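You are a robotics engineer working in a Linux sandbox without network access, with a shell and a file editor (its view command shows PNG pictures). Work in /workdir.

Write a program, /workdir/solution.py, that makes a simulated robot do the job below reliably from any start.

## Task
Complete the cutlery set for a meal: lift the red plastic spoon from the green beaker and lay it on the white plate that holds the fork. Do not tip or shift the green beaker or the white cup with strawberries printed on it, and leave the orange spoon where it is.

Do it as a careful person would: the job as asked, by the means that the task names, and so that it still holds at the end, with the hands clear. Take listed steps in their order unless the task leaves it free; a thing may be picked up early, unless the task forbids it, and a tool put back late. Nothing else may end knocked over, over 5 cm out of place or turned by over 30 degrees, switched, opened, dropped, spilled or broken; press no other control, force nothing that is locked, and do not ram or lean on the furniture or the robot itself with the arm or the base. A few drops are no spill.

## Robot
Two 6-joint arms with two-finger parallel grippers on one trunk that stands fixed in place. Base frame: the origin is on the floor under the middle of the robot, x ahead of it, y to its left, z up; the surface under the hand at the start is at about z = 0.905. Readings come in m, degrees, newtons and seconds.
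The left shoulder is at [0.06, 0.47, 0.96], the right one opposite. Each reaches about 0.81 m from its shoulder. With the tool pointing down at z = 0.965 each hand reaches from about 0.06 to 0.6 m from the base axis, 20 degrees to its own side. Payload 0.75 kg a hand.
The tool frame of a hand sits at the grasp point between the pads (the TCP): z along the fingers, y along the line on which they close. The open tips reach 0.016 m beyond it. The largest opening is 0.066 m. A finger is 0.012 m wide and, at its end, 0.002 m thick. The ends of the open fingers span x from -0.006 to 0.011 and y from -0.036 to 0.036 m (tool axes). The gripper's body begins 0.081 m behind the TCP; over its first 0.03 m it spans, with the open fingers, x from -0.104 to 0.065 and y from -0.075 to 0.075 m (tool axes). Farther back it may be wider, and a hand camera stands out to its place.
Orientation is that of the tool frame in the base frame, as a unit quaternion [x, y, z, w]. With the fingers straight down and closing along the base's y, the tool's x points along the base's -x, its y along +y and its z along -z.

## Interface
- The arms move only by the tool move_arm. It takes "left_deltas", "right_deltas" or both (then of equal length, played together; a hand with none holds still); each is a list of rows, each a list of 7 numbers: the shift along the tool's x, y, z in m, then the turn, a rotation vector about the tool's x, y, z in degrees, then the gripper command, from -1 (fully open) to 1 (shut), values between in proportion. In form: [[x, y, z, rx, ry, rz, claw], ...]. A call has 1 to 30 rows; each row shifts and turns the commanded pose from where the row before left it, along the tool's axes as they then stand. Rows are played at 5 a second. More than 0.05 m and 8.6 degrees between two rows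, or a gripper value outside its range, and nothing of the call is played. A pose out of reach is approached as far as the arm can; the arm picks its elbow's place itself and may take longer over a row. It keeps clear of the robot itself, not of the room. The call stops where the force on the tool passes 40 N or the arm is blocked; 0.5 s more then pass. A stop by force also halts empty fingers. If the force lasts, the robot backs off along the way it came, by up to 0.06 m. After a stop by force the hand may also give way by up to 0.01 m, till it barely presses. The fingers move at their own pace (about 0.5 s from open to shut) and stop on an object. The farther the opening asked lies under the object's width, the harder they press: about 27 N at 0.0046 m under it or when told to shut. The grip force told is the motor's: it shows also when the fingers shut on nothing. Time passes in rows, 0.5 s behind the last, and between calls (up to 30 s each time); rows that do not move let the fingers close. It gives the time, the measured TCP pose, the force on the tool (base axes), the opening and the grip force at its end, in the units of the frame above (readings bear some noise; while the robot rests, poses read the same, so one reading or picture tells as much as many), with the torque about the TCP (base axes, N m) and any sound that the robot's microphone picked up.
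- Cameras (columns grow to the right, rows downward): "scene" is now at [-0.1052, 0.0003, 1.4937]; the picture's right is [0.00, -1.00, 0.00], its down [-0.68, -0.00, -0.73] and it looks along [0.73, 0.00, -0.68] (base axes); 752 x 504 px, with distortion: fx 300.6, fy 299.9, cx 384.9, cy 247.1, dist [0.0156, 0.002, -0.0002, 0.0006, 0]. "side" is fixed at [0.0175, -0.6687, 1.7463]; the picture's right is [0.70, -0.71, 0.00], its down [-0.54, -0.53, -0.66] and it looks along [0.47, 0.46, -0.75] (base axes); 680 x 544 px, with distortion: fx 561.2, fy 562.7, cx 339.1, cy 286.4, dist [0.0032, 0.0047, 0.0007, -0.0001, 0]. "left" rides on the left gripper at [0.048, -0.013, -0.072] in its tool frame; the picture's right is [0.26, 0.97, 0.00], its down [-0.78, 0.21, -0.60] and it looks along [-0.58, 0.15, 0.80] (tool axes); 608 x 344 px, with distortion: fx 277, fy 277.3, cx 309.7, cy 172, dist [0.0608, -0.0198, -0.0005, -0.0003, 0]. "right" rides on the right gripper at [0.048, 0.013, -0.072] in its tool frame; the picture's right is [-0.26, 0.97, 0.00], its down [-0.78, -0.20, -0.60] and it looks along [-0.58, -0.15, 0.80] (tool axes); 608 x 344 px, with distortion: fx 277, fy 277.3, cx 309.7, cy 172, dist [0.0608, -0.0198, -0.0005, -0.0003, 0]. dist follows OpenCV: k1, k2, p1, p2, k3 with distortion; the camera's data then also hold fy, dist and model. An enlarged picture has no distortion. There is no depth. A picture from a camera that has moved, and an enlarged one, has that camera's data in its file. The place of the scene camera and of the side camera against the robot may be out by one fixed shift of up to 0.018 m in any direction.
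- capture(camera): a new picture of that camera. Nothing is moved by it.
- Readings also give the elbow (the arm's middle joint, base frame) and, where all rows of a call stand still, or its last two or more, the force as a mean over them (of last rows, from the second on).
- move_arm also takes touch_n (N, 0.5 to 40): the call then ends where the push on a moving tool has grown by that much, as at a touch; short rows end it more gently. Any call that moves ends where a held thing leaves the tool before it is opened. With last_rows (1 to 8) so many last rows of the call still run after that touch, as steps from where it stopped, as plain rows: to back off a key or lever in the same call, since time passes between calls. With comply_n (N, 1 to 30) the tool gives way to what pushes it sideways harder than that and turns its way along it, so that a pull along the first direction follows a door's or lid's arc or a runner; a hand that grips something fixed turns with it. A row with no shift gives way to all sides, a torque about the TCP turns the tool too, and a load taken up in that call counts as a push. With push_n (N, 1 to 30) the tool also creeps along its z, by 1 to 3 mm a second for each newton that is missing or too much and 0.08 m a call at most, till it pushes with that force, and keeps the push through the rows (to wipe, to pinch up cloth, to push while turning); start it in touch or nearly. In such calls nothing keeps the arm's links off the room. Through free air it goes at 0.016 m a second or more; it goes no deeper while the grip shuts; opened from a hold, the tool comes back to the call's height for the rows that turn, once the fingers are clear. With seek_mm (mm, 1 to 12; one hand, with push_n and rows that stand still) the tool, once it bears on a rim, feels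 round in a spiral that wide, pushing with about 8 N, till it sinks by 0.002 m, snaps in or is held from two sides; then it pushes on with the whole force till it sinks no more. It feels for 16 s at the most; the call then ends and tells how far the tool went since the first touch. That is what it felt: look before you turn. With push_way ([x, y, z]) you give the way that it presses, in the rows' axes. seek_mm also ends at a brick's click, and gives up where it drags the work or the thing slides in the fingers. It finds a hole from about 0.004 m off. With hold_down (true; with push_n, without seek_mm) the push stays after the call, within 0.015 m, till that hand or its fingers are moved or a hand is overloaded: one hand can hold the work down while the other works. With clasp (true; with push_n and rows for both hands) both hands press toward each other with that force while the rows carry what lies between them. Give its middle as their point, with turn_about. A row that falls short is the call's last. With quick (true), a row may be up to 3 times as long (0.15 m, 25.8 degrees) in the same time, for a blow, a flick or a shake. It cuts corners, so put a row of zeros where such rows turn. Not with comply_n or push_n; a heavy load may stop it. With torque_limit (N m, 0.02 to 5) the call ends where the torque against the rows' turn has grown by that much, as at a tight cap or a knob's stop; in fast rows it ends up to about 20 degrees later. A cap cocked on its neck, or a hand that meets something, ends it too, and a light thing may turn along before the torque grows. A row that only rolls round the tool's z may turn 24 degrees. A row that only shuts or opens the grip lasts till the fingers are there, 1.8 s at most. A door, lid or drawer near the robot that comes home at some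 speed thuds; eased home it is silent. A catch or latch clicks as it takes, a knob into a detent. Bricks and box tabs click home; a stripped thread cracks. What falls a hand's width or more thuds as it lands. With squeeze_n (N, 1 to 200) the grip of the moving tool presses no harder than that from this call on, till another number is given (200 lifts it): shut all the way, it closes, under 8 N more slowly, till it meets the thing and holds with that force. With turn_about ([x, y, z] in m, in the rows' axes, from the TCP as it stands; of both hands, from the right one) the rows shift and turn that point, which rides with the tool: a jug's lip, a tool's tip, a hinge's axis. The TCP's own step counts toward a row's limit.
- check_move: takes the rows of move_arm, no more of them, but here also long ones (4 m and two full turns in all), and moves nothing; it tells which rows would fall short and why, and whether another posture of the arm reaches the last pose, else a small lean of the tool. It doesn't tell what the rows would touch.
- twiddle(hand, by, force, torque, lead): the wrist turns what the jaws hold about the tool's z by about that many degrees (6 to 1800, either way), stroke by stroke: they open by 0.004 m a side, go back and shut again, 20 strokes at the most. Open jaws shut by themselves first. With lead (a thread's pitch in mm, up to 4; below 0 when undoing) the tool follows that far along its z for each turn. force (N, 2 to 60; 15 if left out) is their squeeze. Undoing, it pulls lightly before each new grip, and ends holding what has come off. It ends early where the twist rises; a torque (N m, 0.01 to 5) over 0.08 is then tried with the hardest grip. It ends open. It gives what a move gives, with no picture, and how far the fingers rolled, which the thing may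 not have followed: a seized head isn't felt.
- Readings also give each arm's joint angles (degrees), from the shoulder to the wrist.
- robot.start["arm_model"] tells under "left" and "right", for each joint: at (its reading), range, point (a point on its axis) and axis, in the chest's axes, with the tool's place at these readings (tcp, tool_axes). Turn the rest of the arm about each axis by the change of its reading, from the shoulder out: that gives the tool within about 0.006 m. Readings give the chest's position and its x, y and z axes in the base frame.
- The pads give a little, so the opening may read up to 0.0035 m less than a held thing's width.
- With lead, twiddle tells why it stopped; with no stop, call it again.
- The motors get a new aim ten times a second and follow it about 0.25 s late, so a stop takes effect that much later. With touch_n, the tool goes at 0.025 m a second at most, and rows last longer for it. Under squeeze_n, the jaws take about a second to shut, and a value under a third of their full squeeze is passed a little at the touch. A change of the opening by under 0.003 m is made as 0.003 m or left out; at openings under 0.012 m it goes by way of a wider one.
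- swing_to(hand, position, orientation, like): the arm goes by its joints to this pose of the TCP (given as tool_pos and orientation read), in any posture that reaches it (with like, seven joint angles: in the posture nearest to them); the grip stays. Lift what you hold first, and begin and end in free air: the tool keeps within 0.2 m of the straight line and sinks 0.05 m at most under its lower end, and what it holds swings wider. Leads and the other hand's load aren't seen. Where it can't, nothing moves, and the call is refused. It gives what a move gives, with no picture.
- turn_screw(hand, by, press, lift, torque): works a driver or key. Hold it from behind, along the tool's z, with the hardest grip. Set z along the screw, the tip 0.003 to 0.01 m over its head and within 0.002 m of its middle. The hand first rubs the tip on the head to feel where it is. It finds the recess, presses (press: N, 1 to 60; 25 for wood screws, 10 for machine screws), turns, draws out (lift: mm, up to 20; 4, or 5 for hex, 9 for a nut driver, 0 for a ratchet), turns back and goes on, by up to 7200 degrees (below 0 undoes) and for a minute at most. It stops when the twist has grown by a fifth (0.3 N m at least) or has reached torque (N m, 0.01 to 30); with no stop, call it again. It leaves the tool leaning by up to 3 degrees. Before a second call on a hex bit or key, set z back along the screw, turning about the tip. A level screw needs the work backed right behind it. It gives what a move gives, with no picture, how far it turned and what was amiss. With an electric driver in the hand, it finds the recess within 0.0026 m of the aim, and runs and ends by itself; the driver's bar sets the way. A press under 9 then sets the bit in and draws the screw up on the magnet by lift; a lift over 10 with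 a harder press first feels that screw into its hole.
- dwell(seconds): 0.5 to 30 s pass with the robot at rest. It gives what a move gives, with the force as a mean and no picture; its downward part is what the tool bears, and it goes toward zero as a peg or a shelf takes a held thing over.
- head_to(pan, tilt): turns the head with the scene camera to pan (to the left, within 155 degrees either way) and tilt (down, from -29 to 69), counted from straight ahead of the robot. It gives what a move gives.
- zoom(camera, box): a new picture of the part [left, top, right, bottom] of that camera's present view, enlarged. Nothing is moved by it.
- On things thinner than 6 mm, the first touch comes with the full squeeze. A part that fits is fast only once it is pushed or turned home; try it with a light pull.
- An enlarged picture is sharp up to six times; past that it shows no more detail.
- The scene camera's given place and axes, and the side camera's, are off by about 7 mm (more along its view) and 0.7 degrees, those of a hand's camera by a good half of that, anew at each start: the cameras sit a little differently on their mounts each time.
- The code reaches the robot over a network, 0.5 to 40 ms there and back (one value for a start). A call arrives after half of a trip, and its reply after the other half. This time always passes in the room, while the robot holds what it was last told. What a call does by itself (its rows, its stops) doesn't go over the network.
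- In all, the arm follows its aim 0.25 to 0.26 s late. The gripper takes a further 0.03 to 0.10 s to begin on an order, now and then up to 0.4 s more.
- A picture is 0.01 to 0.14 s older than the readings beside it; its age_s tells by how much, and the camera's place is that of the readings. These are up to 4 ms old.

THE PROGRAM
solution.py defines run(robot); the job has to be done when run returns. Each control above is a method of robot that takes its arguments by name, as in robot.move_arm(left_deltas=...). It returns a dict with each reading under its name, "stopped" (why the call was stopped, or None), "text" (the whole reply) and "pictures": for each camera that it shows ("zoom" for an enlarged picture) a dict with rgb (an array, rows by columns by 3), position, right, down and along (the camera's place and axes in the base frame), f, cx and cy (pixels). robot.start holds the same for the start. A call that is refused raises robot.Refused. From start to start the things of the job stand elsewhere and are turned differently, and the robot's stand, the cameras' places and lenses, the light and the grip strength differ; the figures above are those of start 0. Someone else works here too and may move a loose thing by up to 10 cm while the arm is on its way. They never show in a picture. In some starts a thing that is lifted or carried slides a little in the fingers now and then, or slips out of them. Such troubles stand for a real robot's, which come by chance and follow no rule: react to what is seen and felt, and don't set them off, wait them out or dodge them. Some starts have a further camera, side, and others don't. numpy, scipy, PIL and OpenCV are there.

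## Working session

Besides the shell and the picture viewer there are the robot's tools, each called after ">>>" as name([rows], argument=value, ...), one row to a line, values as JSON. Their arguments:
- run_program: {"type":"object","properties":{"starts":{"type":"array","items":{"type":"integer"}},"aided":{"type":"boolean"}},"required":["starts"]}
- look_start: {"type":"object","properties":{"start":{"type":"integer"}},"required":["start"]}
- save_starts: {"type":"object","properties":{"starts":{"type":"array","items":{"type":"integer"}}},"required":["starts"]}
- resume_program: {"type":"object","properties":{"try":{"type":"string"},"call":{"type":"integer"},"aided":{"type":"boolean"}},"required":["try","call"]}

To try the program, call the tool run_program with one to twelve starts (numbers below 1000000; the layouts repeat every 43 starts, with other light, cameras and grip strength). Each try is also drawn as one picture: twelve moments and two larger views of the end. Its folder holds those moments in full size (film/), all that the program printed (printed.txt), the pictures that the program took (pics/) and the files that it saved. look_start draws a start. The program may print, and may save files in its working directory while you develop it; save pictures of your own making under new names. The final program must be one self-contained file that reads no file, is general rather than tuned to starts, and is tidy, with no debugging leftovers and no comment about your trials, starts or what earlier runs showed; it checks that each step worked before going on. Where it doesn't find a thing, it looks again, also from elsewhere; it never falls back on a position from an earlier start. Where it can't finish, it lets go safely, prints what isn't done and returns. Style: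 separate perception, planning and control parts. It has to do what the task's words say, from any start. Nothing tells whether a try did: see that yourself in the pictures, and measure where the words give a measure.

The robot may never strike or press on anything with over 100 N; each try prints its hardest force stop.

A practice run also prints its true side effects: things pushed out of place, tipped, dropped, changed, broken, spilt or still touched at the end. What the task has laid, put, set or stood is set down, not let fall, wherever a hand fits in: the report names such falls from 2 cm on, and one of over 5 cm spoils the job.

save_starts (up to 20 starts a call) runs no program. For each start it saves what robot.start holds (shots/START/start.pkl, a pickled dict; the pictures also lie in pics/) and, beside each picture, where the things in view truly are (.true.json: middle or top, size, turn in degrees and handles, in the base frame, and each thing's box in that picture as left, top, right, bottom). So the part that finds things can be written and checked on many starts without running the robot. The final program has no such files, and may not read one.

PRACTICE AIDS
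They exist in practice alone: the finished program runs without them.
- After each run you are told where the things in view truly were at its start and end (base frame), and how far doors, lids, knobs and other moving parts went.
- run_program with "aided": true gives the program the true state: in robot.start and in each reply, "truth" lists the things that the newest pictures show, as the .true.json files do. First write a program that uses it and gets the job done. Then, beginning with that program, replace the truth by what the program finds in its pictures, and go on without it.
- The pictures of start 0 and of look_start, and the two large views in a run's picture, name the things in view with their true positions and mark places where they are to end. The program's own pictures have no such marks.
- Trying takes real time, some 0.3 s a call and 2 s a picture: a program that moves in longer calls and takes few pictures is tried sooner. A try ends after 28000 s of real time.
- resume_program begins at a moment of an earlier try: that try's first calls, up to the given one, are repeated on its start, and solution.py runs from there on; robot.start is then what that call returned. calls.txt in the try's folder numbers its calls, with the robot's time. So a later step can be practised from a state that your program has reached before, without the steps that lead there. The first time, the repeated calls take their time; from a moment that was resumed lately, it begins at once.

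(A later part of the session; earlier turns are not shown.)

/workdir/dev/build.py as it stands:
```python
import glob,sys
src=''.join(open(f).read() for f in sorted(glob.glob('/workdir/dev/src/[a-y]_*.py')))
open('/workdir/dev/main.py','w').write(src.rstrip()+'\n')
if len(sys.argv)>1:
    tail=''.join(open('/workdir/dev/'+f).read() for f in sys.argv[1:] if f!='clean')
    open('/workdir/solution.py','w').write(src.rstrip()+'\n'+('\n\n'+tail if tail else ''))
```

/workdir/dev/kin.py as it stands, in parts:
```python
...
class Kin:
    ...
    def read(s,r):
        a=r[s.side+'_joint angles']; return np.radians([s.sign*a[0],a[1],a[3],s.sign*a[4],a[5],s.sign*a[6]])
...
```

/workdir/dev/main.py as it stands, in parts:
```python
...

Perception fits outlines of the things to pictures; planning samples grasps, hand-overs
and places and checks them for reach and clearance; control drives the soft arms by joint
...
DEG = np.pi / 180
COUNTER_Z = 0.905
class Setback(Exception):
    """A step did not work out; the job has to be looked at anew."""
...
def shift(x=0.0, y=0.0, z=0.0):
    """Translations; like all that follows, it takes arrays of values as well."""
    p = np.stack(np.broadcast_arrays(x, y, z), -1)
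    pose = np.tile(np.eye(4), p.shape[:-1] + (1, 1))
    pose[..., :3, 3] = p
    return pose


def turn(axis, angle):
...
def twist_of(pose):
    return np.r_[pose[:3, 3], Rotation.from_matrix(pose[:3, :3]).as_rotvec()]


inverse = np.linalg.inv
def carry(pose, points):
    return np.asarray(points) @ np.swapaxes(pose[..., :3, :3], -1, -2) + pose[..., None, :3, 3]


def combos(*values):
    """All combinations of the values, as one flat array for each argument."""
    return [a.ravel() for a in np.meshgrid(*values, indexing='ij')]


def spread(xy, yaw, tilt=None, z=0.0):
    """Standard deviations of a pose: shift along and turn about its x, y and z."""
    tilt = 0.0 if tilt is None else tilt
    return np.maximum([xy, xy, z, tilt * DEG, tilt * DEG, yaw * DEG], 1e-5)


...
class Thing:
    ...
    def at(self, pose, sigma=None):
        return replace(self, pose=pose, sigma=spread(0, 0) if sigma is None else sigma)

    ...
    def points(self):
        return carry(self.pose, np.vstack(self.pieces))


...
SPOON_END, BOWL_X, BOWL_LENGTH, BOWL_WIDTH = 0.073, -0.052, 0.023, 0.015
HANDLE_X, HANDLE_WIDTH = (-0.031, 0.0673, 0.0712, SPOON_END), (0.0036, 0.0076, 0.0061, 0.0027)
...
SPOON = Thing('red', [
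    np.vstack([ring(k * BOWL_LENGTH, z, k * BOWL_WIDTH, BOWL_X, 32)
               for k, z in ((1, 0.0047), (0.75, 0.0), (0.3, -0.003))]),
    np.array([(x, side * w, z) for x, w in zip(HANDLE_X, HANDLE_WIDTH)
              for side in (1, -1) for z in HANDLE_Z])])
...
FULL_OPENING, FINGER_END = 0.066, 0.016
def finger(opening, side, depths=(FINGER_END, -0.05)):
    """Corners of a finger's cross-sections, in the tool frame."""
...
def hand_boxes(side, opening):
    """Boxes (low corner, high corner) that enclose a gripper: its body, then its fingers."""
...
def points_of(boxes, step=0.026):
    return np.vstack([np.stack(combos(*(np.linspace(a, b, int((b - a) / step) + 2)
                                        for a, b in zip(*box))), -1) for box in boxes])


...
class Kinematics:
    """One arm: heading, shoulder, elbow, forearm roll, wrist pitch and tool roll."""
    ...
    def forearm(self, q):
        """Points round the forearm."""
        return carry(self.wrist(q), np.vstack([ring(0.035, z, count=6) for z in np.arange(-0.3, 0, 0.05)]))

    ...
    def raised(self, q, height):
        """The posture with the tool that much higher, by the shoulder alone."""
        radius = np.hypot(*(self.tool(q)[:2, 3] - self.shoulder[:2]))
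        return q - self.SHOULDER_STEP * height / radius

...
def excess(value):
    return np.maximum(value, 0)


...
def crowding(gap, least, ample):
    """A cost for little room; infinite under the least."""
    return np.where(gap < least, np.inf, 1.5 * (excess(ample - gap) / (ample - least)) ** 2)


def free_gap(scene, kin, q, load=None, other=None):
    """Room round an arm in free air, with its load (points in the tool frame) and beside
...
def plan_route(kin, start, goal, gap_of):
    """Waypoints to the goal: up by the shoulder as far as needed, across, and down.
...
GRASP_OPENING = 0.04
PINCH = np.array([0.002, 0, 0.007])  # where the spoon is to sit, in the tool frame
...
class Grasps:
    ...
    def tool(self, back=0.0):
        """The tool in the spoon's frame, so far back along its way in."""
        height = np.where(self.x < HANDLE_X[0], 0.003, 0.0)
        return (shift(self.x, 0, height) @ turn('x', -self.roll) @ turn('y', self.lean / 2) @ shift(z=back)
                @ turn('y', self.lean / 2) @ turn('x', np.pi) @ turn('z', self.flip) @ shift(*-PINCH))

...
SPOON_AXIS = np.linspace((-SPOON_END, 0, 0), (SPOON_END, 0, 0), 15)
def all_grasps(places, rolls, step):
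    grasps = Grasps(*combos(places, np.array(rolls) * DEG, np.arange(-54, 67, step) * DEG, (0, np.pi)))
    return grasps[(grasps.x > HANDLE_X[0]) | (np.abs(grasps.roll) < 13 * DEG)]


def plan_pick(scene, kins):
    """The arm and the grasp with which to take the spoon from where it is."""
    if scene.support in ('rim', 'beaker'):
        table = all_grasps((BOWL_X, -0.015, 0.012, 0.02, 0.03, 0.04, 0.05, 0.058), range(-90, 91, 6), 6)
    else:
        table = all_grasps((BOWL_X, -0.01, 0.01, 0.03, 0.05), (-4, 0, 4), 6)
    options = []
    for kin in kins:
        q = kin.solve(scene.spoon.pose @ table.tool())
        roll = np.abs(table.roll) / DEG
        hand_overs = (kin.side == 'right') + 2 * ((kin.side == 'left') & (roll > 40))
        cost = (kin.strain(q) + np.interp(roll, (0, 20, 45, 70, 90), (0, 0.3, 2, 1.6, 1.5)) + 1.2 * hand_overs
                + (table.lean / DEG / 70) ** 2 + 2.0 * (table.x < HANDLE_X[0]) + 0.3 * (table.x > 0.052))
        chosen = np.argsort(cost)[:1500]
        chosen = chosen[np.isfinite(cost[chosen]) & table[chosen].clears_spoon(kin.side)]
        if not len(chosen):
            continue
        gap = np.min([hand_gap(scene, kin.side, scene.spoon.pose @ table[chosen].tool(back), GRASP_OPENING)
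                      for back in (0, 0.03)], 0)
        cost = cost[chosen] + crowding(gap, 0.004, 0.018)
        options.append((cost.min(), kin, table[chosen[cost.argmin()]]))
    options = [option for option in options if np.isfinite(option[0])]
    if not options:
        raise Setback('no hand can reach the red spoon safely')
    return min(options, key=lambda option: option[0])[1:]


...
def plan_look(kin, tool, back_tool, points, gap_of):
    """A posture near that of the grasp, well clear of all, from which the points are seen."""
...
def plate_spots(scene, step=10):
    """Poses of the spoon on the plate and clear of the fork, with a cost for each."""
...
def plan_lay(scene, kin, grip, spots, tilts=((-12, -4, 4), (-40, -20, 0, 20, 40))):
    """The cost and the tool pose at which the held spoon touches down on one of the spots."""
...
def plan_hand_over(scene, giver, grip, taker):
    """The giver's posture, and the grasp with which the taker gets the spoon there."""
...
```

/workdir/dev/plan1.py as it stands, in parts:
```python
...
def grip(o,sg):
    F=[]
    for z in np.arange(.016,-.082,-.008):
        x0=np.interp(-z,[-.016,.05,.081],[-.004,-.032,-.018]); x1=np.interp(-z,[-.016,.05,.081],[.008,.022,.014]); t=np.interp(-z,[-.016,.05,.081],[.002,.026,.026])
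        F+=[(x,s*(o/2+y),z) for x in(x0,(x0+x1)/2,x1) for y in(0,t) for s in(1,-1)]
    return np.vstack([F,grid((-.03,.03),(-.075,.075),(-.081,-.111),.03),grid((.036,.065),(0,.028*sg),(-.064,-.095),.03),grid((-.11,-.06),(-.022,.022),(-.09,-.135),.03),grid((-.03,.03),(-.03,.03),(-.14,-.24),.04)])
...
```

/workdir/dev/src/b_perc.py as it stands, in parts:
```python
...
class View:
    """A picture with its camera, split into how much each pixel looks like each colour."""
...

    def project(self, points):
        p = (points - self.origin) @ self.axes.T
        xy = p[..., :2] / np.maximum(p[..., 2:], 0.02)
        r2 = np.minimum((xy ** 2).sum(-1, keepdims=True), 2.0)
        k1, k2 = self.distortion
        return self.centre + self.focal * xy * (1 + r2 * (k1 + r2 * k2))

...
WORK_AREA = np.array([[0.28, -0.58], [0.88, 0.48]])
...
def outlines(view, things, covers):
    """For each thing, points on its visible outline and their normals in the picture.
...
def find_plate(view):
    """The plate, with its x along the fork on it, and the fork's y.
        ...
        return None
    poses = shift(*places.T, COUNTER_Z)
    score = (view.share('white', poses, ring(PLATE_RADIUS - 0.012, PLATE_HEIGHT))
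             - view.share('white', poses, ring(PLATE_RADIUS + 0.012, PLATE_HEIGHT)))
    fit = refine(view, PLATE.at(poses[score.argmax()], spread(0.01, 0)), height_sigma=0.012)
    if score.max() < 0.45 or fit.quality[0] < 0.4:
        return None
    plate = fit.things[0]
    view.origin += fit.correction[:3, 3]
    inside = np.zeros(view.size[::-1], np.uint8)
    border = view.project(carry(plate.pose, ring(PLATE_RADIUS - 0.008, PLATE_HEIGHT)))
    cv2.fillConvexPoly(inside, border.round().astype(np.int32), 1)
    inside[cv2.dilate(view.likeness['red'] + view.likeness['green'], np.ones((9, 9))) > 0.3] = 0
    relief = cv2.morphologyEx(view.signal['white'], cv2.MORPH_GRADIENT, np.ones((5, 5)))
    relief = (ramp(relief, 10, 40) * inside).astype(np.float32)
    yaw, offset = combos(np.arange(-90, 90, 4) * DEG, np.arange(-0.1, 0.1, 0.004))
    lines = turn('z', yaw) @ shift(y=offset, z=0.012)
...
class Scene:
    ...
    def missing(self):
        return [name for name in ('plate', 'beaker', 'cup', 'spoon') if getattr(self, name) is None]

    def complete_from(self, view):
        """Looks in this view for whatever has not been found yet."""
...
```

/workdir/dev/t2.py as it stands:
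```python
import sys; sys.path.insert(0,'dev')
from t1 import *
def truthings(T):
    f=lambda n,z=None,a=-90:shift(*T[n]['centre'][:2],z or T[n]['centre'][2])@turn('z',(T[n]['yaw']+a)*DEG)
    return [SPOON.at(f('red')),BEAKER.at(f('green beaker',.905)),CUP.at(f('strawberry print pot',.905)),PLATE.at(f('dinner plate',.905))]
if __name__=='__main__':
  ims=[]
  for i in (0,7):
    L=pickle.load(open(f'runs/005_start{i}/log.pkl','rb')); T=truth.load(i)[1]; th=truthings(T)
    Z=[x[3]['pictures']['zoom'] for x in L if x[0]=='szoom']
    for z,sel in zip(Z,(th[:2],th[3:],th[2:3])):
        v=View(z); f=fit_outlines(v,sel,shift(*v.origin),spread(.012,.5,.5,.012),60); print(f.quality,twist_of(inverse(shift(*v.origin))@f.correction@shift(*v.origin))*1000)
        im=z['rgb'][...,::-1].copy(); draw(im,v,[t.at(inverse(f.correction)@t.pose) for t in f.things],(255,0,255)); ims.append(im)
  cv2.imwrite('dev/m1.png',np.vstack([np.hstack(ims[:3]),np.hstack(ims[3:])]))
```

```bash
cd /workdir/dev/src; python3 - <<'EOF'
p='c_plan.py'; s=open(p).read()
s=s.replace("np.where(self.x < HANDLE_X[0], 0.003, 0.0)","np.where(self.x < HANDLE_X[0], 0.005, 0.0025 * np.abs(np.sin(self.roll)))")
s=s.replace("all_grasps((BOWL_X, -0.015, 0.012,","all_grasps((-0.046, -0.04, -0.015, 0.012,")
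s=s.replace("""        hand_overs = (kin.side == 'right') + 2 * ((kin.side == 'left') & (roll > 40))
""","""        hand_overs = (kin.side == 'right') + 2 * ((kin.side == 'left') & (roll > 40))
        # The farther the hand leans off the spoon's free part, the more room the other has.
        openness = np.abs(table.lean / DEG + 600 * (table.x - 0.03)) + 35 * (roll > 40)
        hand_overs = hand_overs * (1 + np.minimum((excess(50 - openness) / 18) ** 2, 1.3))
""")
s=s.replace("crowding(gap, 0.004, 0.018)","crowding(gap, 0.003, 0.018)")
open(p,'w').write(s)
EOF
cat > d_ctl.py <<'EOF'
# ======================================================================================
# Control
# ======================================================================================

class Arm:
    """Drives one soft arm by joint targets and keeps track of what it holds."""
    # How far the aim has to lead a joint whose angle is to grow, or to shrink.
    LEAD_GROWING = np.array([0.05, -0.5, 0.0, 0.0, 0.1, 0.0]) * DEG
    LEAD_SHRINKING = np.array([-0.05, -2.2, -0.6, 0.0, -0.1, 0.0]) * DEG

    def __init__(self, robot, side):
        self.robot, self.side, self.kin = robot, side, Kinematics(side)
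        self.note(robot.start)
        self.aim, self.opening_aim = self.joints, FULL_OPENING
        self.correction = np.eye(4)  # from the pose that is read to the pose among the things
        self.grip = None             # the held spoon's pose in the tool frame
        self.rest = self.kin.solve(shift(0.27, self.kin.shoulder[1], 1.14) @ turn('y', np.pi))

    def note(self, reply):
        self.joints = np.delete(reply[f'{self.side}_joint angles'], 2) * self.kin.mirror * DEG
        self.opening = reply[f'{self.side}_opening']
        self.reading = shift(*reply[f'{self.side}_tool_pos'])
        self.reading[:3, :3] = Rotation.from_quat(reply[f'{self.side}_orientation']).as_matrix()

    @property
    def tool(self):
        return self.correction @ self.reading

    @property
    def load(self):
        return None if self.grip is None else carry(self.grip, SPOON_AXIS)

    def solve(self, tool):
        q = self.kin.solve(inverse(self.correction) @ tool)
        if not np.isfinite(q).all():
            raise Setback(f'the {self.side} hand cannot reach there')
        return q

    # ---- Moving ---------------------------------------------------------------------

    def swing(self, q):
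        """Sets the robot's own aim outright, so that it agrees with the one kept here."""
        tool = self.kin.tool(q)
        self.note(self.robot.swing_to(hand=self.side, position=tool[:3, 3].tolist(),
                                      orientation=Rotation.from_matrix(tool[:3, :3]).as_quat().tolist(),
                                      like=np.insert(q * self.kin.mirror / DEG, 2, 0).tolist()))
        self.aim = q

    def play(self, twists, **options):
        claw = 1 - 2 * self.opening_aim / FULL_OPENING
        rows = [[*map(float, t[:3]), *map(float, t[3:] / DEG), claw] for t in twists]
        reply = self.robot.move_arm(**{f'{self.side}_deltas': rows}, **options)
        self.note(reply)
        return reply['stopped']

    def steps_along(self, path):
        tools = self.kin.tool(np.array(path))
        return np.array([twist_of(step) for step in inverse(tools[:-1]) @ tools[1:]])

    def follow(self, aims, stride):
        """Leads the aim through these postures; tells whether it got through unstopped."""
        path = [self.aim]
        for q in aims:
            steps = 8 * self.steps_along(np.linspace(path[-1], q, 9))
            count = max(np.linalg.norm(steps[:, :3], axis=1).max() / stride,
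                        np.linalg.norm(steps[:, 3:], axis=1).max() / (7.5 * DEG))
            path += list(np.linspace(path[-1], q, int(count) + 2)[1:])
        for k in range(0, len(path) - 1, 30):
            stopped = self.play(self.steps_along(path[k:k + 31]))
            self.aim = path[k:k + 31][-1]
            if stopped:
                print(f'The {self.side} arm was stopped: {stopped}')
                self.recover()
                return False
        return True

    def recover(self):
        self.aim = self.joints
        try:
            self.swing(self.joints + (self.LEAD_GROWING + self.LEAD_SHRINKING) / 2)
        except self.robot.Refused:
            pass
        if self.grip is not None:
            self.check_grip()

    def move(self, waypoints, stride=0.028):
        """Takes the joints through the waypoints, each time taking up their slack first."""
        aims, here, lead = [], self.joints, self.aim - self.joints
        for q in waypoints:
            lead = np.where(q > here + 0.06 * DEG, np.maximum(lead, self.LEAD_GROWING),
                            np.where(q < here - 0.06 * DEG, np.minimum(lead, self.LEAD_SHRINKING), lead))
            if np.abs(q - here).max() > 0.06 * DEG:
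                aims += [here + lead, q + lead]
            here = q
        return self.follow(aims, stride)

    def settle(self, q, within=0.0015, stride=0.012):
        """Goes a short way to the posture and corrects what the joints fall short."""
        for _ in range(5):
            miss = twist_of(inverse(self.kin.tool(q)) @ self.kin.tool(self.joints))
            if np.linalg.norm(miss[:3]) < within and np.linalg.norm(miss[3:]) < 1.2 * DEG:
                return
            self.move([q], stride)

    def travel(self, goal, gap_of):
        for _ in range(5):
            if self.move(plan_route(self.kin, self.joints, goal, gap_of)):
                return
        raise Setback(f'the {self.side} arm does not get through')

    def rise(self, height):
        goal = self.kin.raised(self.joints, height)
        for _ in range(4):
            if self.move([goal], 0.015):
                return

    def touch_down(self, expected):
        """Lowers the hand by the shoulder till it stops following; tells whether it did."""
        def height(q):
            return self.kin.tool(q)[2, 3]

        self.move([self.kin.raised(self.joints, -0.004)], 0.006)
        start, free_lag = self.reading[2, 3], self.reading[2, 3] - height(self.aim)
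        while self.reading[2, 3] > start - expected - 0.025:
            self.follow([self.kin.raised(self.aim, -0.004)], 0.006)
            held_up = self.reading[2, 3] - height(self.aim) - free_lag
            if held_up > 0.005:
                self.follow([self.kin.raised(self.aim, held_up)], 0.012)
                return True
        return False

    # ---- The gripper and its camera -------------------------------------------------

    def open_to(self, opening):
        self.opening_aim = opening
        self.play(np.zeros((3, 6)))

    def shut(self):
        self.opening_aim = 0.0
        self.play(np.zeros((7, 6)), squeeze_n=SQUEEZE)

    def view(self):
        return View(self.robot.capture(camera=self.side)['pictures'][self.side])

    def covers(self, tool):
        return [carry(tool, finger(self.opening, side)) for side in (1, -1)]

    def locate_by(self, things, rough, covers=()):
        """Corrects the hand's pose by what its camera sees of the things."""
        view = self.view().moved(self.correction)
        sigma = spread(0.016, 4, 4, 0.016) if rough else spread(0.004, 1.5, 1.5, 0.004)
        fit = fit_outlines(view, things, self.tool, sigma, 90 if rough else 30,
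                           self.covers(self.tool) + list(covers))
        jump = np.linalg.norm(carry(fit.correction, [things[0].place])[0] - things[0].place)
        if sum(fit.seen) < 25 or np.dot(fit.quality, fit.seen) < 0.55 * sum(fit.seen) or jump > 0.06:
            return None
        self.correction = fit.correction @ self.correction
        return fit

    def check_grip(self, guesses=None):
        """Looks how the spoon sits in the fingers; a Setback if it is not there."""
        view, pinch, best = self.view(), self.reading @ shift(*PINCH), None
        for guess in guesses or [self.grip]:
            spoon = SPOON.at(self.reading @ guess, np.r_[0.004, 1e-4, 1e-4, 12 * DEG, 1e-3, 1e-3])
            fit = fit_outlines(view, [spoon], pinch, np.r_[0.004, 0.002, 0.004, np.array([3, 12, 3]) * DEG],
                               40, self.covers(self.reading))
            if best is None or fit.quality[0] > best.quality[0]:
                best = fit
        if best.quality[0] > 0.5 and best.seen[0] > 10:
            self.grip = inverse(best.correction @ self.reading) @ best.things[0].pose
        elif self.opening > 0.003:
            self.grip = (guesses or [self.grip])[0]
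        else:
            self.grip = None
            raise Setback(f'the {self.side} hand does not hold the spoon')


SQUEEZE = 200


def held_as(grasp):
    """How the spoon may sit once the fingers have shut: the likeliest first."""
    squared = np.round(grasp.roll / (np.pi / 2)) * np.pi / 2
    return [inverse(replace(grasp, roll=roll).tool()) for roll in (squared, grasp.roll)]


class Job:
    """The steps of the task, each checked, and begun anew where it did not work."""

    def __init__(self, robot):
        self.robot = robot
        self.arms = {side: Arm(robot, side) for side in ('left', 'right')}
        self.scene = None
        self.laid = False

    @property
    def holder(self):
        return next((arm for arm in self.arms.values() if arm.grip is not None), None)

    def other(self, arm):
        return self.arms['left' if arm.side == 'right' else 'right']

    def room_for(self, arm):
        other = self.other(arm)
        further = np.vstack([carry(other.tool, points_of(hand_boxes(other.side, 0.012))),
                             other.kin.forearm(other.joints)]
                            + ([] if other.grip is None else [carry(other.tool, other.load)]))
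        return lambda q: free_gap(self.scene, arm.kin, q, arm.load, (other.side, other.tool, further))

    def travel(self, arm, q):
        arm.correction = np.eye(4)
        arm.travel(q, self.room_for(arm))

    def park(self, arm):
        if np.abs(arm.joints - arm.rest).max() > 5 * DEG:
            self.travel(arm, arm.rest)
        if arm.opening_aim < FULL_OPENING:
            arm.open_to(FULL_OPENING)

    # ---- Looking --------------------------------------------------------------------

    def picture_of(self, camera, area):
        """An enlarged view of an area of the counter."""
        whole = View(self.robot.capture(camera=camera)['pictures'][camera])
        corners = whole.project(np.stack(combos(*np.transpose(area), (COUNTER_Z, COUNTER_Z + 0.1)), -1))
        box = np.clip([corners.min(0), corners.max(0)], 0, whole.size).astype(int)
        return View(self.robot.zoom(camera=camera, box=box.ravel().tolist())['pictures']['zoom'])

    def viewpoints(self):
        """Views of the counter: the usual one first, then from elsewhere."""
        self.robot.head_to(pan=0, tilt=42)
        yield self.picture_of('scene', [[0.4, -0.46], [0.82, 0.42]])
        yield self.picture_of('scene', WORK_AREA)
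        if 'side' in self.robot.start['pictures']:
            yield self.picture_of('side', WORK_AREA)
        for arm in self.arms.values():
            above = shift(0.46, -0.12 * arm.kin.sign, 1.24) @ turn('z', 0.3 * arm.kin.sign) @ turn('y', 172 * DEG)
            self.travel(arm, arm.kin.solve(above))
            view = arm.view()
            self.park(arm)
            yield view

    def survey(self):
        for arm in self.arms.values():
            self.park(arm)
        scene = Scene()
        for view in self.viewpoints():
            scene.complete_from(view)
            if not scene.missing():
                self.scene = scene
                return
        raise Setback(f'not found: {", ".join(scene.missing())}')

    # ---- Taking the spoon -----------------------------------------------------------

    def take(self, arm, grasp, things, covers=(), on_floor=False):
        """Brings the open fingers round the spoon (the first thing), by sight, and shuts them."""
        def aim(back):
            return arm.solve(things[0].pose @ grasp.tool(back))

        def look(rough):
            fit = arm.locate_by(things, rough, covers)
            if fit is None:
                raise Setback(f'the {arm.side} hand does not see the spoon where it should be')
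            things[0] = fit.things[0].at(fit.things[0].pose, things[0].sigma / 2)

        arm.correction = np.eye(4)
        sights = np.vstack([thing.points[::4] for thing in things] + [carry(things[0].pose, SPOON_AXIS)] * 2)
        self.travel(arm, plan_look(arm.kin, things[0].pose @ grasp.tool(), things[0].pose @ grasp.tool(0.08),
                                   sights, self.room_for(arm)))
        look(rough=True)
        arm.opening_aim = GRASP_OPENING
        arm.move([aim(0.05)], 0.02)
        arm.settle(aim(0.03), 0.004)
        look(rough=False)
        arm.settle(aim(0.015), 0.002)
        look(rough=False)
        if on_floor:
            arm.touch_down(0.006)
        else:
            arm.settle(aim(0), 0.001, 0.006)
            look(rough=False)
            arm.settle(aim(0), 0.002, 0.006)
        arm.shut()

    def pick(self):
        scene = self.scene
        kin, grasp = plan_pick(scene, [arm.kin for arm in self.arms.values()])
        arm, by_beaker = self.arms[kin.side], scene.support in ('rim', 'beaker')
        loose = spread(0.003, 2, *((1, 0.001) if scene.support in ('rim', 'counter') else (4, 0.002)))
        self.laid = False
        try:
            self.take(arm, grasp, [scene.spoon.at(scene.spoon.pose, loose)] + [scene.beaker] * by_beaker,
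                      on_floor=not by_beaker)
        finally:
            arm.rise(0.12 if scene.support == 'beaker' else 0.08)
        arm.check_grip(held_as(grasp))

    def hand_over(self, giver, posture, grasp):
        taker = self.other(giver)
        self.park(taker)
        self.travel(giver, posture)
        giver.settle(posture, 0.005)
        giver.check_grip()
        self.take(taker, grasp, [SPOON.at(giver.tool @ giver.grip)], giver.covers(giver.tool))
        taker.check_grip(held_as(grasp))
        axis = giver.grip[:3, 0]
        away = np.array([0, 0, -1.0]) + axis * axis[2] / 2
        giver.grip = None
        giver.open_to(0.034)
        giver.move([giver.solve(giver.tool @ shift(*(k * away))) for k in (0.03, 0.07)], 0.015)
        self.park(giver)
        taker.check_grip()

    # ---- Laying it down -------------------------------------------------------------

    def look_at_plate(self):
        """Follows the plate, in case it has been moved; tells whether it has."""
        place = self.scene.plate.place
        found = find_plate(self.picture_of('scene', [place[:2] - 0.23, place[:2] + 0.23]))
        if found is None or np.linalg.norm(found[0].place - place) < 0.012:
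            return False
        self.scene.plate, self.scene.fork_y = found
        return True

    def lay(self, arm, spots_of):
        def plan():
            cost, tool = plan_lay(self.scene, arm.kin, arm.grip, spots_of(self.scene))
            if not np.isfinite(cost):
                raise Setback('the spoon cannot be laid down as it is held')
            return tool

        tool = plan()
        self.travel(arm, arm.kin.raised(arm.kin.solve(tool), 0.1))
        before = arm.grip
        arm.check_grip()
        if self.look_at_plate() or np.abs(arm.load - carry(before, SPOON_AXIS)).max() > 0.008:
            tool = plan()
            self.travel(arm, arm.kin.raised(arm.kin.solve(tool), 0.1))
        arm.locate_by([self.scene.plate], True, [carry(arm.tool @ arm.grip, np.vstack(SPOON.pieces))])
        arm.settle(arm.kin.raised(arm.solve(tool), 0.025), 0.005)
        if not arm.touch_down(0.025):
            arm.rise(0.1)
            raise Setback('no surface was felt under the spoon')
        arm.grip = None
        arm.open_to(arm.opening + 0.016)
        arm.rise(0.08)

    # ---- The whole ------------------------------------------------------------------

    def bring_to_plate(self, arm):
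        """One step toward the plate: laying the spoon there, or passing it to the other hand."""
        if plan_lay(self.scene, arm.kin, arm.grip, plate_spots(self.scene))[0] < 5:
            self.lay(arm, plate_spots)
            self.laid = True
        else:
            self.hand_over(arm, *plan_hand_over(self.scene, arm.kin, arm.grip, self.other(arm).kin))

    def carry_out(self):
        for arm in self.arms.values():
            arm.swing(arm.rest)
        for _ in range(12):
            try:
                if self.holder:
                    self.bring_to_plate(self.holder)
                    continue
                self.survey()
                if self.laid and self.scene.support == 'plate':
                    print('The red spoon lies on the plate.')
                    return
                self.pick()
            except (Setback, self.robot.Refused) as why:
                print(f'Setback: {why}')
        print('Not done: the red spoon is not on the plate.')


def run(robot):
    Job(robot).carry_out()
EOF
python3 - <<'EOF'
p='b_perc.py'; s=open(p).read()
s=s.replace('''    def project(self, points):''','''    def moved(self, pose):
        """Moves the camera rigidly, to set its place right."""
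        self.origin, self.axes = carry(pose, [self.origin])[0], self.axes @ pose[:3, :3].T
        return self

    def project(self, points):''').replace("view.origin += fit.correction[:3, 3]","view.moved(fit.correction)")
open(p,'w').write(s)
EOF
cd /workdir; cat > dev/dbg.py <<'EOF'
import pickle,traceback,time
np.set_printoptions(suppress=True,precision=1,linewidth=200)
LOG=[]; NOTE=open('notes.txt','w',buffering=1); STATE={'n':0,'k':0,'t':0}
def say(*a): print(f"[{STATE['n']} {STATE['t']:.0f}s]",*a,file=NOTE)
class Proxy:
    def __init__(s,r): s._r=r; s.start=r.start; s.Refused=r.Refused
    def __getattr__(s,n):
        def f(**k):
            STATE['n']+=1
            try: r=getattr(s._r,n)(**k)
            except s._r.Refused as e: say('REFUSED',n,e); raise
            STATE['t']=r.get('time_s',STATE['t']); LOG.append((n,k,r))
            if r.get('stopped'): say('STOP',n,r['stopped'],r['text'][:300])
            for line in r.get('text','').split('\n'):
                if 'sound' in line or 'heard' in line: say('SOUND',line[:200])
            if 'truth' in r: STATE['truth']=r['truth']
            return r
        return f
_V=View.__init__
def _vi(s,p): _V(s,p); s.rgb=p['rgb']
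View.__init__=_vi
_fit=fit_outlines
def fit_outlines(view,things,mount,ms,reach,covers=()):
    f=_fit(view,things,mount,ms,reach,covers)
    if reach>8:
        im=np.ascontiguousarray(view.rgb[...,::-1])
        for th,col in((things,(255,128,0)),([t.at(inverse(f.correction)@t.pose) for t in f.things],(0,255,255))):
            for p,n in outlines(view,th,covers):
                for u in view.project(p): cv2.circle(im,(int(round(u[0])),int(round(u[1]))),1,col,-1)
        STATE['k']+=1; cv2.imwrite(f"fit{STATE['k']:02d}.jpg",im)
        tw=twist_of(inverse(mount)@f.correction@mount)
        say(f"  fit{STATE['k']:02d} r{reach} q",np.round(np.array(f.quality)*100),f.seen,'d',tw[:3]*1000,tw[3:]/DEG)
    return f
def gs(g): return f"x{g.x*1000:.0f} roll{g.roll/DEG:.0f} lean{g.lean/DEG:.0f} flip{g.flip>1:d}"
def wrap(cls,name,show):
    old=getattr(cls,name)
    def f(s,*a,**k):
        r=None
        try: r=old(s,*a,**k); return r
        except Setback as e: say('SETBACK in',name,e); raise
        finally:
            t=show(s,a,r)
            if t: say(name,t)
    setattr(cls,name,f)
def gripstr(s):
    if s.grip is None: return 'none'
    T=inverse(s.grip)@shift(*PINCH); y=T[:3,1]; z=T[:3,2]
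    return f"pinch{T[:3,3]*1000} roll{np.degrees(np.arctan(-y[2]/y[1])):.0f} lean{np.degrees(np.arcsin(-z[0])):.0f} skew{np.degrees(np.arcsin(y[0])):.0f}"
wrap(Arm,'settle',lambda s,a,r:f"{s.side[0]} q{np.round(s.joints/DEG)} miss{(s.kin.tool(s.joints)[:3,3]-s.kin.tool(a[0])[:3,3])*1000} lag{(s.aim-s.joints)/DEG}")
wrap(Arm,'shut',lambda s,a,r:f"{s.side[0]} opening {s.opening*1000:.1f} force {LOG[-1][2].get(s.side+'_finger_force')}")
wrap(Arm,'check_grip',lambda s,a,r:f"{s.side[0]} opening {s.opening*1000:.1f} {gripstr(s)}")
wrap(Arm,'touch_down',lambda s,a,r:f"{s.side[0]} {r} read z {s.reading[2,3]:.4f} corrected {s.tool[:3,3]*1000}")
wrap(Job,'survey',lambda s,a,r:s.scene and f"{s.scene.support} spoon{s.scene.spoon.place*1000} beaker{s.scene.beaker.place[:2]*1000} cup{s.scene.cup.place[:2]*1000} plate{s.scene.plate.place[:2]*1000}")
_take=Job.take
def take(s,arm,g,*a,**k): say('TAKE',arm.side,gs(g)); return _take(s,arm,g,*a,**k)
Job.take=take
wrap(Job,'lay',lambda s,a,r:'done')
def run(robot):
    try: Job(Proxy(robot)).carry_out()
    except Exception: traceback.print_exc(file=NOTE); print('CRASH')
    say('END'); pickle.dump((robot.start,LOG),open('log.pkl','wb'))
EOF
python3 dev/build.py dbg.py; python3 -m pyflakes dev/main.py 2>/dev/null; python3 dev/t4.py 9 14 15 17 19 20 22 24 25 31 32 33 41
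```

```text
 9 r x  50 r   0 a  36 f0 el 95 gap 44 lay inf >l x -20 r   0 a -27 f0 gap36 lay 0.3 el54 yaw-1 2s
14 l x -40 r   0 a -48 f1 el 52 gap  4 lay 1.6 el85 yaw-1 0s
15 r x  50 r   0 a  36 f0 el 93 gap 26 lay inf >l x -20 r   0 a -27 f0 gap36 lay 0.3 el82 yaw-1 2s
17 r x  50 r   0 a  36 f0 el 97 gap 23 lay 5.1 >l x -20 r   0 a -27 f0 gap36 lay 0.2 el70 yaw-1 2s
19 r x -40 r   0 a -54 f1 el 22 gap  4 lay inf >l x  60 r   0 a  27 f0 gap59 lay 0.0 el61 yaw179 1s
20 r x -40 r   0 a -54 f1 el 54 gap  3 lay inf >l x  60 r   0 a  36 f0 gap79 lay 0.8 el48 yaw169 1s
22 l x  30 r -36 a -36 f1 el 45 gap 10 lay 0.5 el52 yaw-1 1s
24 r x -40 r   0 a -54 f1 el 56 gap  4 lay inf >l x  60 r   0 a  18 f0 gap43 lay 0.0 el65 yaw179 1s
25 r x  50 r   0 a  36 f0 el 77 gap 45 lay inf >l x -20 r   0 a -27 f0 gap36 lay 0.3 el54 yaw-1 2s
31 r x -40 r   0 a -48 f1 el 51 gap  4 lay 5.1 >l x  60 r   0 a  18 f0 gap28 lay 0.0 el65 yaw179 1s
32 r x  50 r   0 a  36 f0 el 92 gap 44 lay inf >l x -20 r   0 a -27 f0 gap36 lay 0.3 el82 yaw-1 2s
33 r x  50 r -24 a  30 f0 el 75 gap 12 lay inf >l x -20 r   0 a -27 f0 gap24 lay 0.3 el68 yaw-1 2s
41 r x  40 r -42 a -24 f0 el 70 gap 13 lay inf >l x  60 r   0 a  45 f0 gap8 lay 0.6 el81 yaw179 1s
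```

>>> run_program(starts=[7,6])

```text
start 7: the program ran to its end; ended at 43 s after 38 calls; force stops 0; side effects: none; picture: runs/008_start7/film.png
truly, at the start (base frame, m): baby spoon middle [0.429, 0.003, 0.993], turned -82.0 degrees; dinner plate middle [0.56, 0.2, 0.914], turned 90.0 degrees; green beaker middle [0.466, 0.008, 0.948], turned -82.0 degrees; strawberry print pot middle [0.537, -0.244, 0.955], turned -55.0 degrees; used green bowl middle [0.29, -0.81, 0.936], turned 130.0 degrees; fork middle [0.524, 0.248, 0.919], turned 89.0 degrees; batter jug middle [0.756, -0.6, 0.965], turned -100.0 degrees; used side plate middle [0.04, -0.85, 0.914], turned 130.0 degrees; measuring jug middle [0.742, -0.82, 0.975], turned 150.0 degrees; baby spoon middle [0.514, -0.26, 0.977], turned -55.0 degrees
truly, at the end (base frame, m): baby spoon middle [0.552, 0.163, 0.915], turned -95.0 degrees; dinner plate middle [0.56, 0.202, 0.914], turned 89.0 degrees; green beaker middle [0.466, 0.008, 0.948], turned -81.0 degrees; strawberry print pot middle [0.537, -0.244, 0.955], turned -55.0 degrees; baby spoon middle [0.514, -0.26, 0.977], turned -55.0 degrees; used green bowl middle [0.29, -0.81, 0.936], turned 130.0 degrees; fork middle [0.525, 0.249, 0.919], turned 88.0 degrees; dishwasher power button middle [0.162, -0.69, 0.771], slid to -0.0 (shut 0.0, open 0.002); dishwasher program dial middle [0.102, -0.681, 0.777], turned to 0.0 degrees (shut 0.0, open 240.0)
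truly, parts that move: dishwasher power button slides from 0 (shut) to 2 (open) mm: -0 at the start, -0 to -0 on the way, -0 at the end; dishwasher program dial turns from 0 (shut) to 240 (open) degrees: 0 at the start, 0 to 0 on the way, 0 at the end; thermometer power button slides from 0 (shut) to 3 (open) mm: -0 at the start, -0 to -0 on the way, -0 at the end; top end bench drawer slides from 0 (shut) to 380 (open) mm: 0 at the start, 0 to 0 on the way, 0 at the end; dial turns from 0 (shut) to 355 (open) degrees: 0 at the start, 0 to 0 on the way, 0 at the end
The red spoon lies on the plate.

start 6: the program ran to its end; ended at 95 s after 69 calls; force stops 0; side effects: none; picture: runs/008_start6/film.png
truly, at the start (base frame, m): baby spoon middle [0.61, -0.018, 0.993], turned -12.0 degrees; dinner plate middle [0.56, 0.2, 0.914], turned 90.0 degrees; green beaker middle [0.618, 0.018, 0.948], turned -12.0 degrees; strawberry print pot middle [0.562, -0.282, 0.955], turned -114.0 degrees; fork middle [0.524, 0.248, 0.919], turned 89.0 degrees; baby spoon middle [0.536, -0.271, 0.977], turned -114.0 degrees
truly, at the end (base frame, m): baby spoon middle [0.561, 0.173, 0.913], turned 90.0 degrees; dinner plate middle [0.56, 0.2, 0.914], turned 90.0 degrees; green beaker middle [0.618, 0.018, 0.948], turned -12.0 degrees; strawberry print pot middle [0.562, -0.282, 0.955], turned -114.0 degrees; baby spoon middle [0.536, -0.271, 0.977], turned -114.0 degrees; fork middle [0.524, 0.248, 0.919], turned 89.0 degrees; used green bowl middle [0.29, -0.81, 0.936], turned 130.0 degrees; dishwasher power button middle [0.162, -0.69, 0.771], slid to -0.0 (shut 0.0, open 0.002)
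truly, parts that move: dishwasher power button slides from 0 (shut) to 2 (open) mm: -0 at the start, -0 to -0 on the way, -0 at the end; inner bench cabinet drawer slides from 0 (shut) to 380 (open) mm: 0 at the start, 0 to 0 on the way, 0 at the end; thermometer power button slides from 0 (shut) to 3 (open) mm: -0 at the start, -0 to -0 on the way, -0 at the end; top end bench drawer slides from 0 (shut) to 380 (open) mm: 0 at the start, 0 to 0 on the way, 0 at the end; dial turns from 0 (shut) to 355 (open) degrees: 0 at the start, 0 to 0 on the way, 0 at the end
The red spoon lies on the plate.
```

```bash
cd /workdir; cat runs/008_start7/notes.txt; cat runs/008_start6/notes.txt; ls runs/008_start6 runs/008_start6/film
```

```text
[5 4s] survey rim spoon[442.3   8.6 993. ] beaker[479.6  14.2] cup[ 551.1 -235.6] plate[570.5 206.3]
[5 4s] TAKE left x40 roll-12 lean18 flip0
[8 13s]   fit01 r90 q [92. 98.] [140, 59] d [-10.   -4.6  -2.1] [-1.  -4.1  3.7]
[10 16s] settle l q[-57.  30.  54.   8.  78. -73.] miss[0.2 0.9 2.3] lag[ 0.1 -0.2 -0.1 -0.1 -0.3  0.1]
[11 16s]   fit02 r30 q [100.  98.] [139, 42] d [-1.4  1.5  0.9] [-0.3 -0.5  0. ]
[12 17s] settle l q[-57.  32.  55.   8.  76. -73.] miss[ 0.6 -0.1 -0.7] lag[-0.2 -0.3  0.   0.1 -0.2  0.1]
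[13 17s]   fit03 r30 q [100.  93.] [145, 46] d [ 0.6 -0.7 -0.3] [ 0.1 -0.   0.1]
[14 18s] settle l q[-57.  32.  57.   8.  74. -73.] miss[-0.7  0.4  0.4] lag[-0.1 -0.1 -0.2  0.  -0.1 -0. ]
[15 18s]   fit04 r30 q [92. 91.] [146, 43] d [ 1.2 -0.3 -0. ] [0.  0.2 0.1]
[15 18s] settle l q[-57.  32.  57.   8.  74. -73.] miss[-1.8 -0.2  0.2] lag[-0.1 -0.1 -0.2  0.  -0.1 -0. ]
[16 21s] shut l opening 11.2 force 25.1
[18 23s]   fit05 r40 q [100.] [23] d [ 0.9 -1.6  0.7] [ 0.  -0.5 -1.1]
[18 23s]   fit06 r40 q [100.] [23] d [ 1.  -1.6  0.7] [-0.3 -0.9 -0.9]
[18 23s] check_grip l opening 11.2 pinch[41.1  1.7 -0.8] roll-7 lean18 skew1
[20 25s]   fit07 r40 q [100.] [23] d [ 0.5 -0.5 -0.5] [ 0.   1.9 -0.2]
[20 25s] check_grip l opening 11.2 pinch[42.4  2.2 -0.3] roll-9 lean17 skew1
[23 25s]   fit08 r90 q [100.] [41] d [-10.3  -0.8  -2.4] [-3.  -2.8  2.5]
[24 28s] settle l q[-32.  27.  76.  -4.  59. -32.] miss[-1.   0.7 -2.2] lag[ 0.3 -0.1  0.  -0.1 -0.1  0.2]
[31 34s] touch_down l True read z 0.9287 corrected [528.7 178.1 934.5]
[33 37s] lay done
[38 43s] survey plate spoon[567.5 170.2 913.2] beaker[479.3  14.2] cup[ 551.1 -235.6] plate[570.5 207.9]
[38 43s] END
[5 5s] survey rim spoon[624.5 -20.7 993. ] beaker[631.5  14.8] cup[ 575.8 -285. ] plate[573.7 196.9]
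[5 5s] TAKE right x50 roll-18 lean48 flip0
[8 14s]   fit01 r90 q [87. 88.] [116, 68] d [ -0.7 -12.3   9.6] [0.3 1.1 0.1]
[10 17s] settle r q[ 28.  33.  62.  38.  47. -74.] miss[-2. -0.  1.] lag[ 0.1 -0.4 -0.6  0.6 -0.7 -0.5]
[11 17s]   fit02 r30 q [91. 83.] [120, 36] d [-1.   0.2  0.9] [-0.3 -0.2  0.1]
[12 18s] settle r q[ 28.  35.  62.  38.  44. -75.] miss[ 0.3 -0.3 -0.3] lag[ 0.1 -0.4 -0.7  0.5 -0.6 -0.5]
[13 18s]   fit03 r30 q [89. 81.] [115, 42] d [-0.3 -0.6 -0.1] [-0.   0.1  0. ]
[16 22s] settle r q[ 29.  37.  60.  38.  43. -76.] miss[-0.1  0.7  0.2] lag[-0.2 -2.3 -0.7  0.7  0.3 -0.2]
[17 22s]   fit04 r30 q [78. 93.] [111, 55] d [-0.6  0.1 -0.6] [-0.   0.2  0.2]
[17 22s] settle r q[ 29.  37.  60.  38.  43. -76.] miss[-0.5  0.8  1. ] lag[-0.2 -2.3 -0.7  0.7  0.3 -0.2]
[18 24s] shut r opening 13.7 force 27.7
[20 26s]   fit05 r40 q [100.] [15] d [-1.4  0.  -0.9] [ 0.5 -0.8 -0.1]
[20 26s]   fit06 r40 q [100.] [15] d [-0.5 -0.2 -0.4] [-0.1  0.9 -0.1]
[20 26s] check_grip r opening 13.7 pinch[49.5 -0.2  1.6] roll-7 lean49 skew-0
[21 31s] settle r q[ 60.  44.  51. -48.  31.  23.] miss[ 1.  -0.4  1.1] lag[ 0.1 -0.4 -0.7  0.5 -0.2 -0.5]
[22 31s]   fit07 r40 q [93.] [15] d [-0.5  0.  -0.3] [ 0.2  0.1 -0.1]
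[22 31s] check_grip r opening 13.7 pinch[49.3 -0.4  2.1] roll-11 lean49 skew-0
[22 31s] TAKE left x0 roll0 lean-18 flip0
[24 36s]   fit08 r90 q [99.] [107] d [ 9.8  2.1 -4.3] [ 3.2  0.7 -3.4]
[26 39s] settle l q[-31.  30.  47.  -6.  88. -80.] miss[-0.   1.1 -1.4] lag[ 0.2 -0.5  0.4  0.1 -0.8  0.1]
[27 39s]   fit09 r30 q [98.] [119] d [-1.1 -2.  -1.1] [0.7 0.5 0.2]
[30 42s] settle l q[-32.  30.  50.  -5.  86. -80.] miss[-0.2 -1.3  0.7] lag[ 0.1 -0.4 -0.9 -0.2  0.4  0. ]
[31 42s]   fit10 r30 q [86.] [127] d [-0.6 -0.1 -0.1] [ 0.6  0.6 -0. ]
[36 47s] settle l q[-32.  31.  51.  -5.  84. -80.] miss[ 0.7 -0.7  1.3] lag[-0.1 -2.7 -0.3  0.  -0.2 -0.2]
[37 47s]   fit11 r30 q [91.] [141] d [ 0.5 -0.7 -1.3] [ 0.9 -0.1  0.5]
[38 49s] settle l q[-32.  32.  50.  -4.  85. -81.] miss[-0.5 -0.2 -1.4] lag[ 0.1 -0.4 -0.9 -0.1  0.3 -0.1]
[39 51s] shut l opening 9.0 force 28.4
[40 51s]   fit12 r40 q [100.] [27] d [ 0.1  0.2 -0. ] [-0.  -2.   0.1]
[40 51s]   fit13 r40 q [100.] [27] d [ 0.1  0.2 -0. ] [-0.  -2.   0.1]
[40 51s] check_grip l opening 9.0 pinch[ 0.1 -0.2  0. ] roll-0 lean-16 skew-0
[46 65s]   fit14 r40 q [100.] [27] d [-0.   0.3 -0.5] [-0.  -0.3  0.1]
[46 65s] check_grip l opening 9.0 pinch[-0.3 -0.5  0.5] roll0 lean-16 skew-0
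[49 73s]   fit15 r40 q [100.] [26] d [-0.4 -1.7  0.5] [ 0.2  0.1 -0.3]
[49 73s] check_grip l opening 9.0 pinch[-0.7  1.2 -0.1] roll-1 lean-16 skew0
[52 73s]   fit16 r90 q [70.] [30] d [6.8 5.6 1.8] [-1.1  1.3 -0.1]
[53 76s] settle l q[-34.  35.  61.  12.  66. 145.] miss[-0.8 -0.1  1.6] lag[-0.  -0.2 -0.3  0.   0.2 -0. ]
[62 82s] touch_down l True read z 0.9250 corrected [567.1 166.6 926.8]
[64 86s] lay done
[69 95s] survey plate spoon[575.  170.4 913.6] beaker[631.8  14.7] cup[ 575.8 -285. ] plate[573.1 197.1]
[69 95s] END
runs/008_start6:
calls.txt
film
film.png
fit01.jpg
fit02.jpg
fit03.jpg
fit04.jpg
fit05.jpg
fit06.jpg
fit07.jpg
fit08.jpg
fit09.jpg
fit10.jpg
fit11.jpg
fit12.jpg
fit13.jpg
fit14.jpg
fit15.jpg
fit16.jpg
log.pkl
notes.txt
pics
printed.txt
solution.py

runs/008_start6/film:
00_0s.png
01_13s.png
02_19s.png
03_31s.png
04_37s.png
05_49s.png
06_55s.png
07_72s.png
08_73s.png
09_86s.png
10_92s.png
11_95s.png
```

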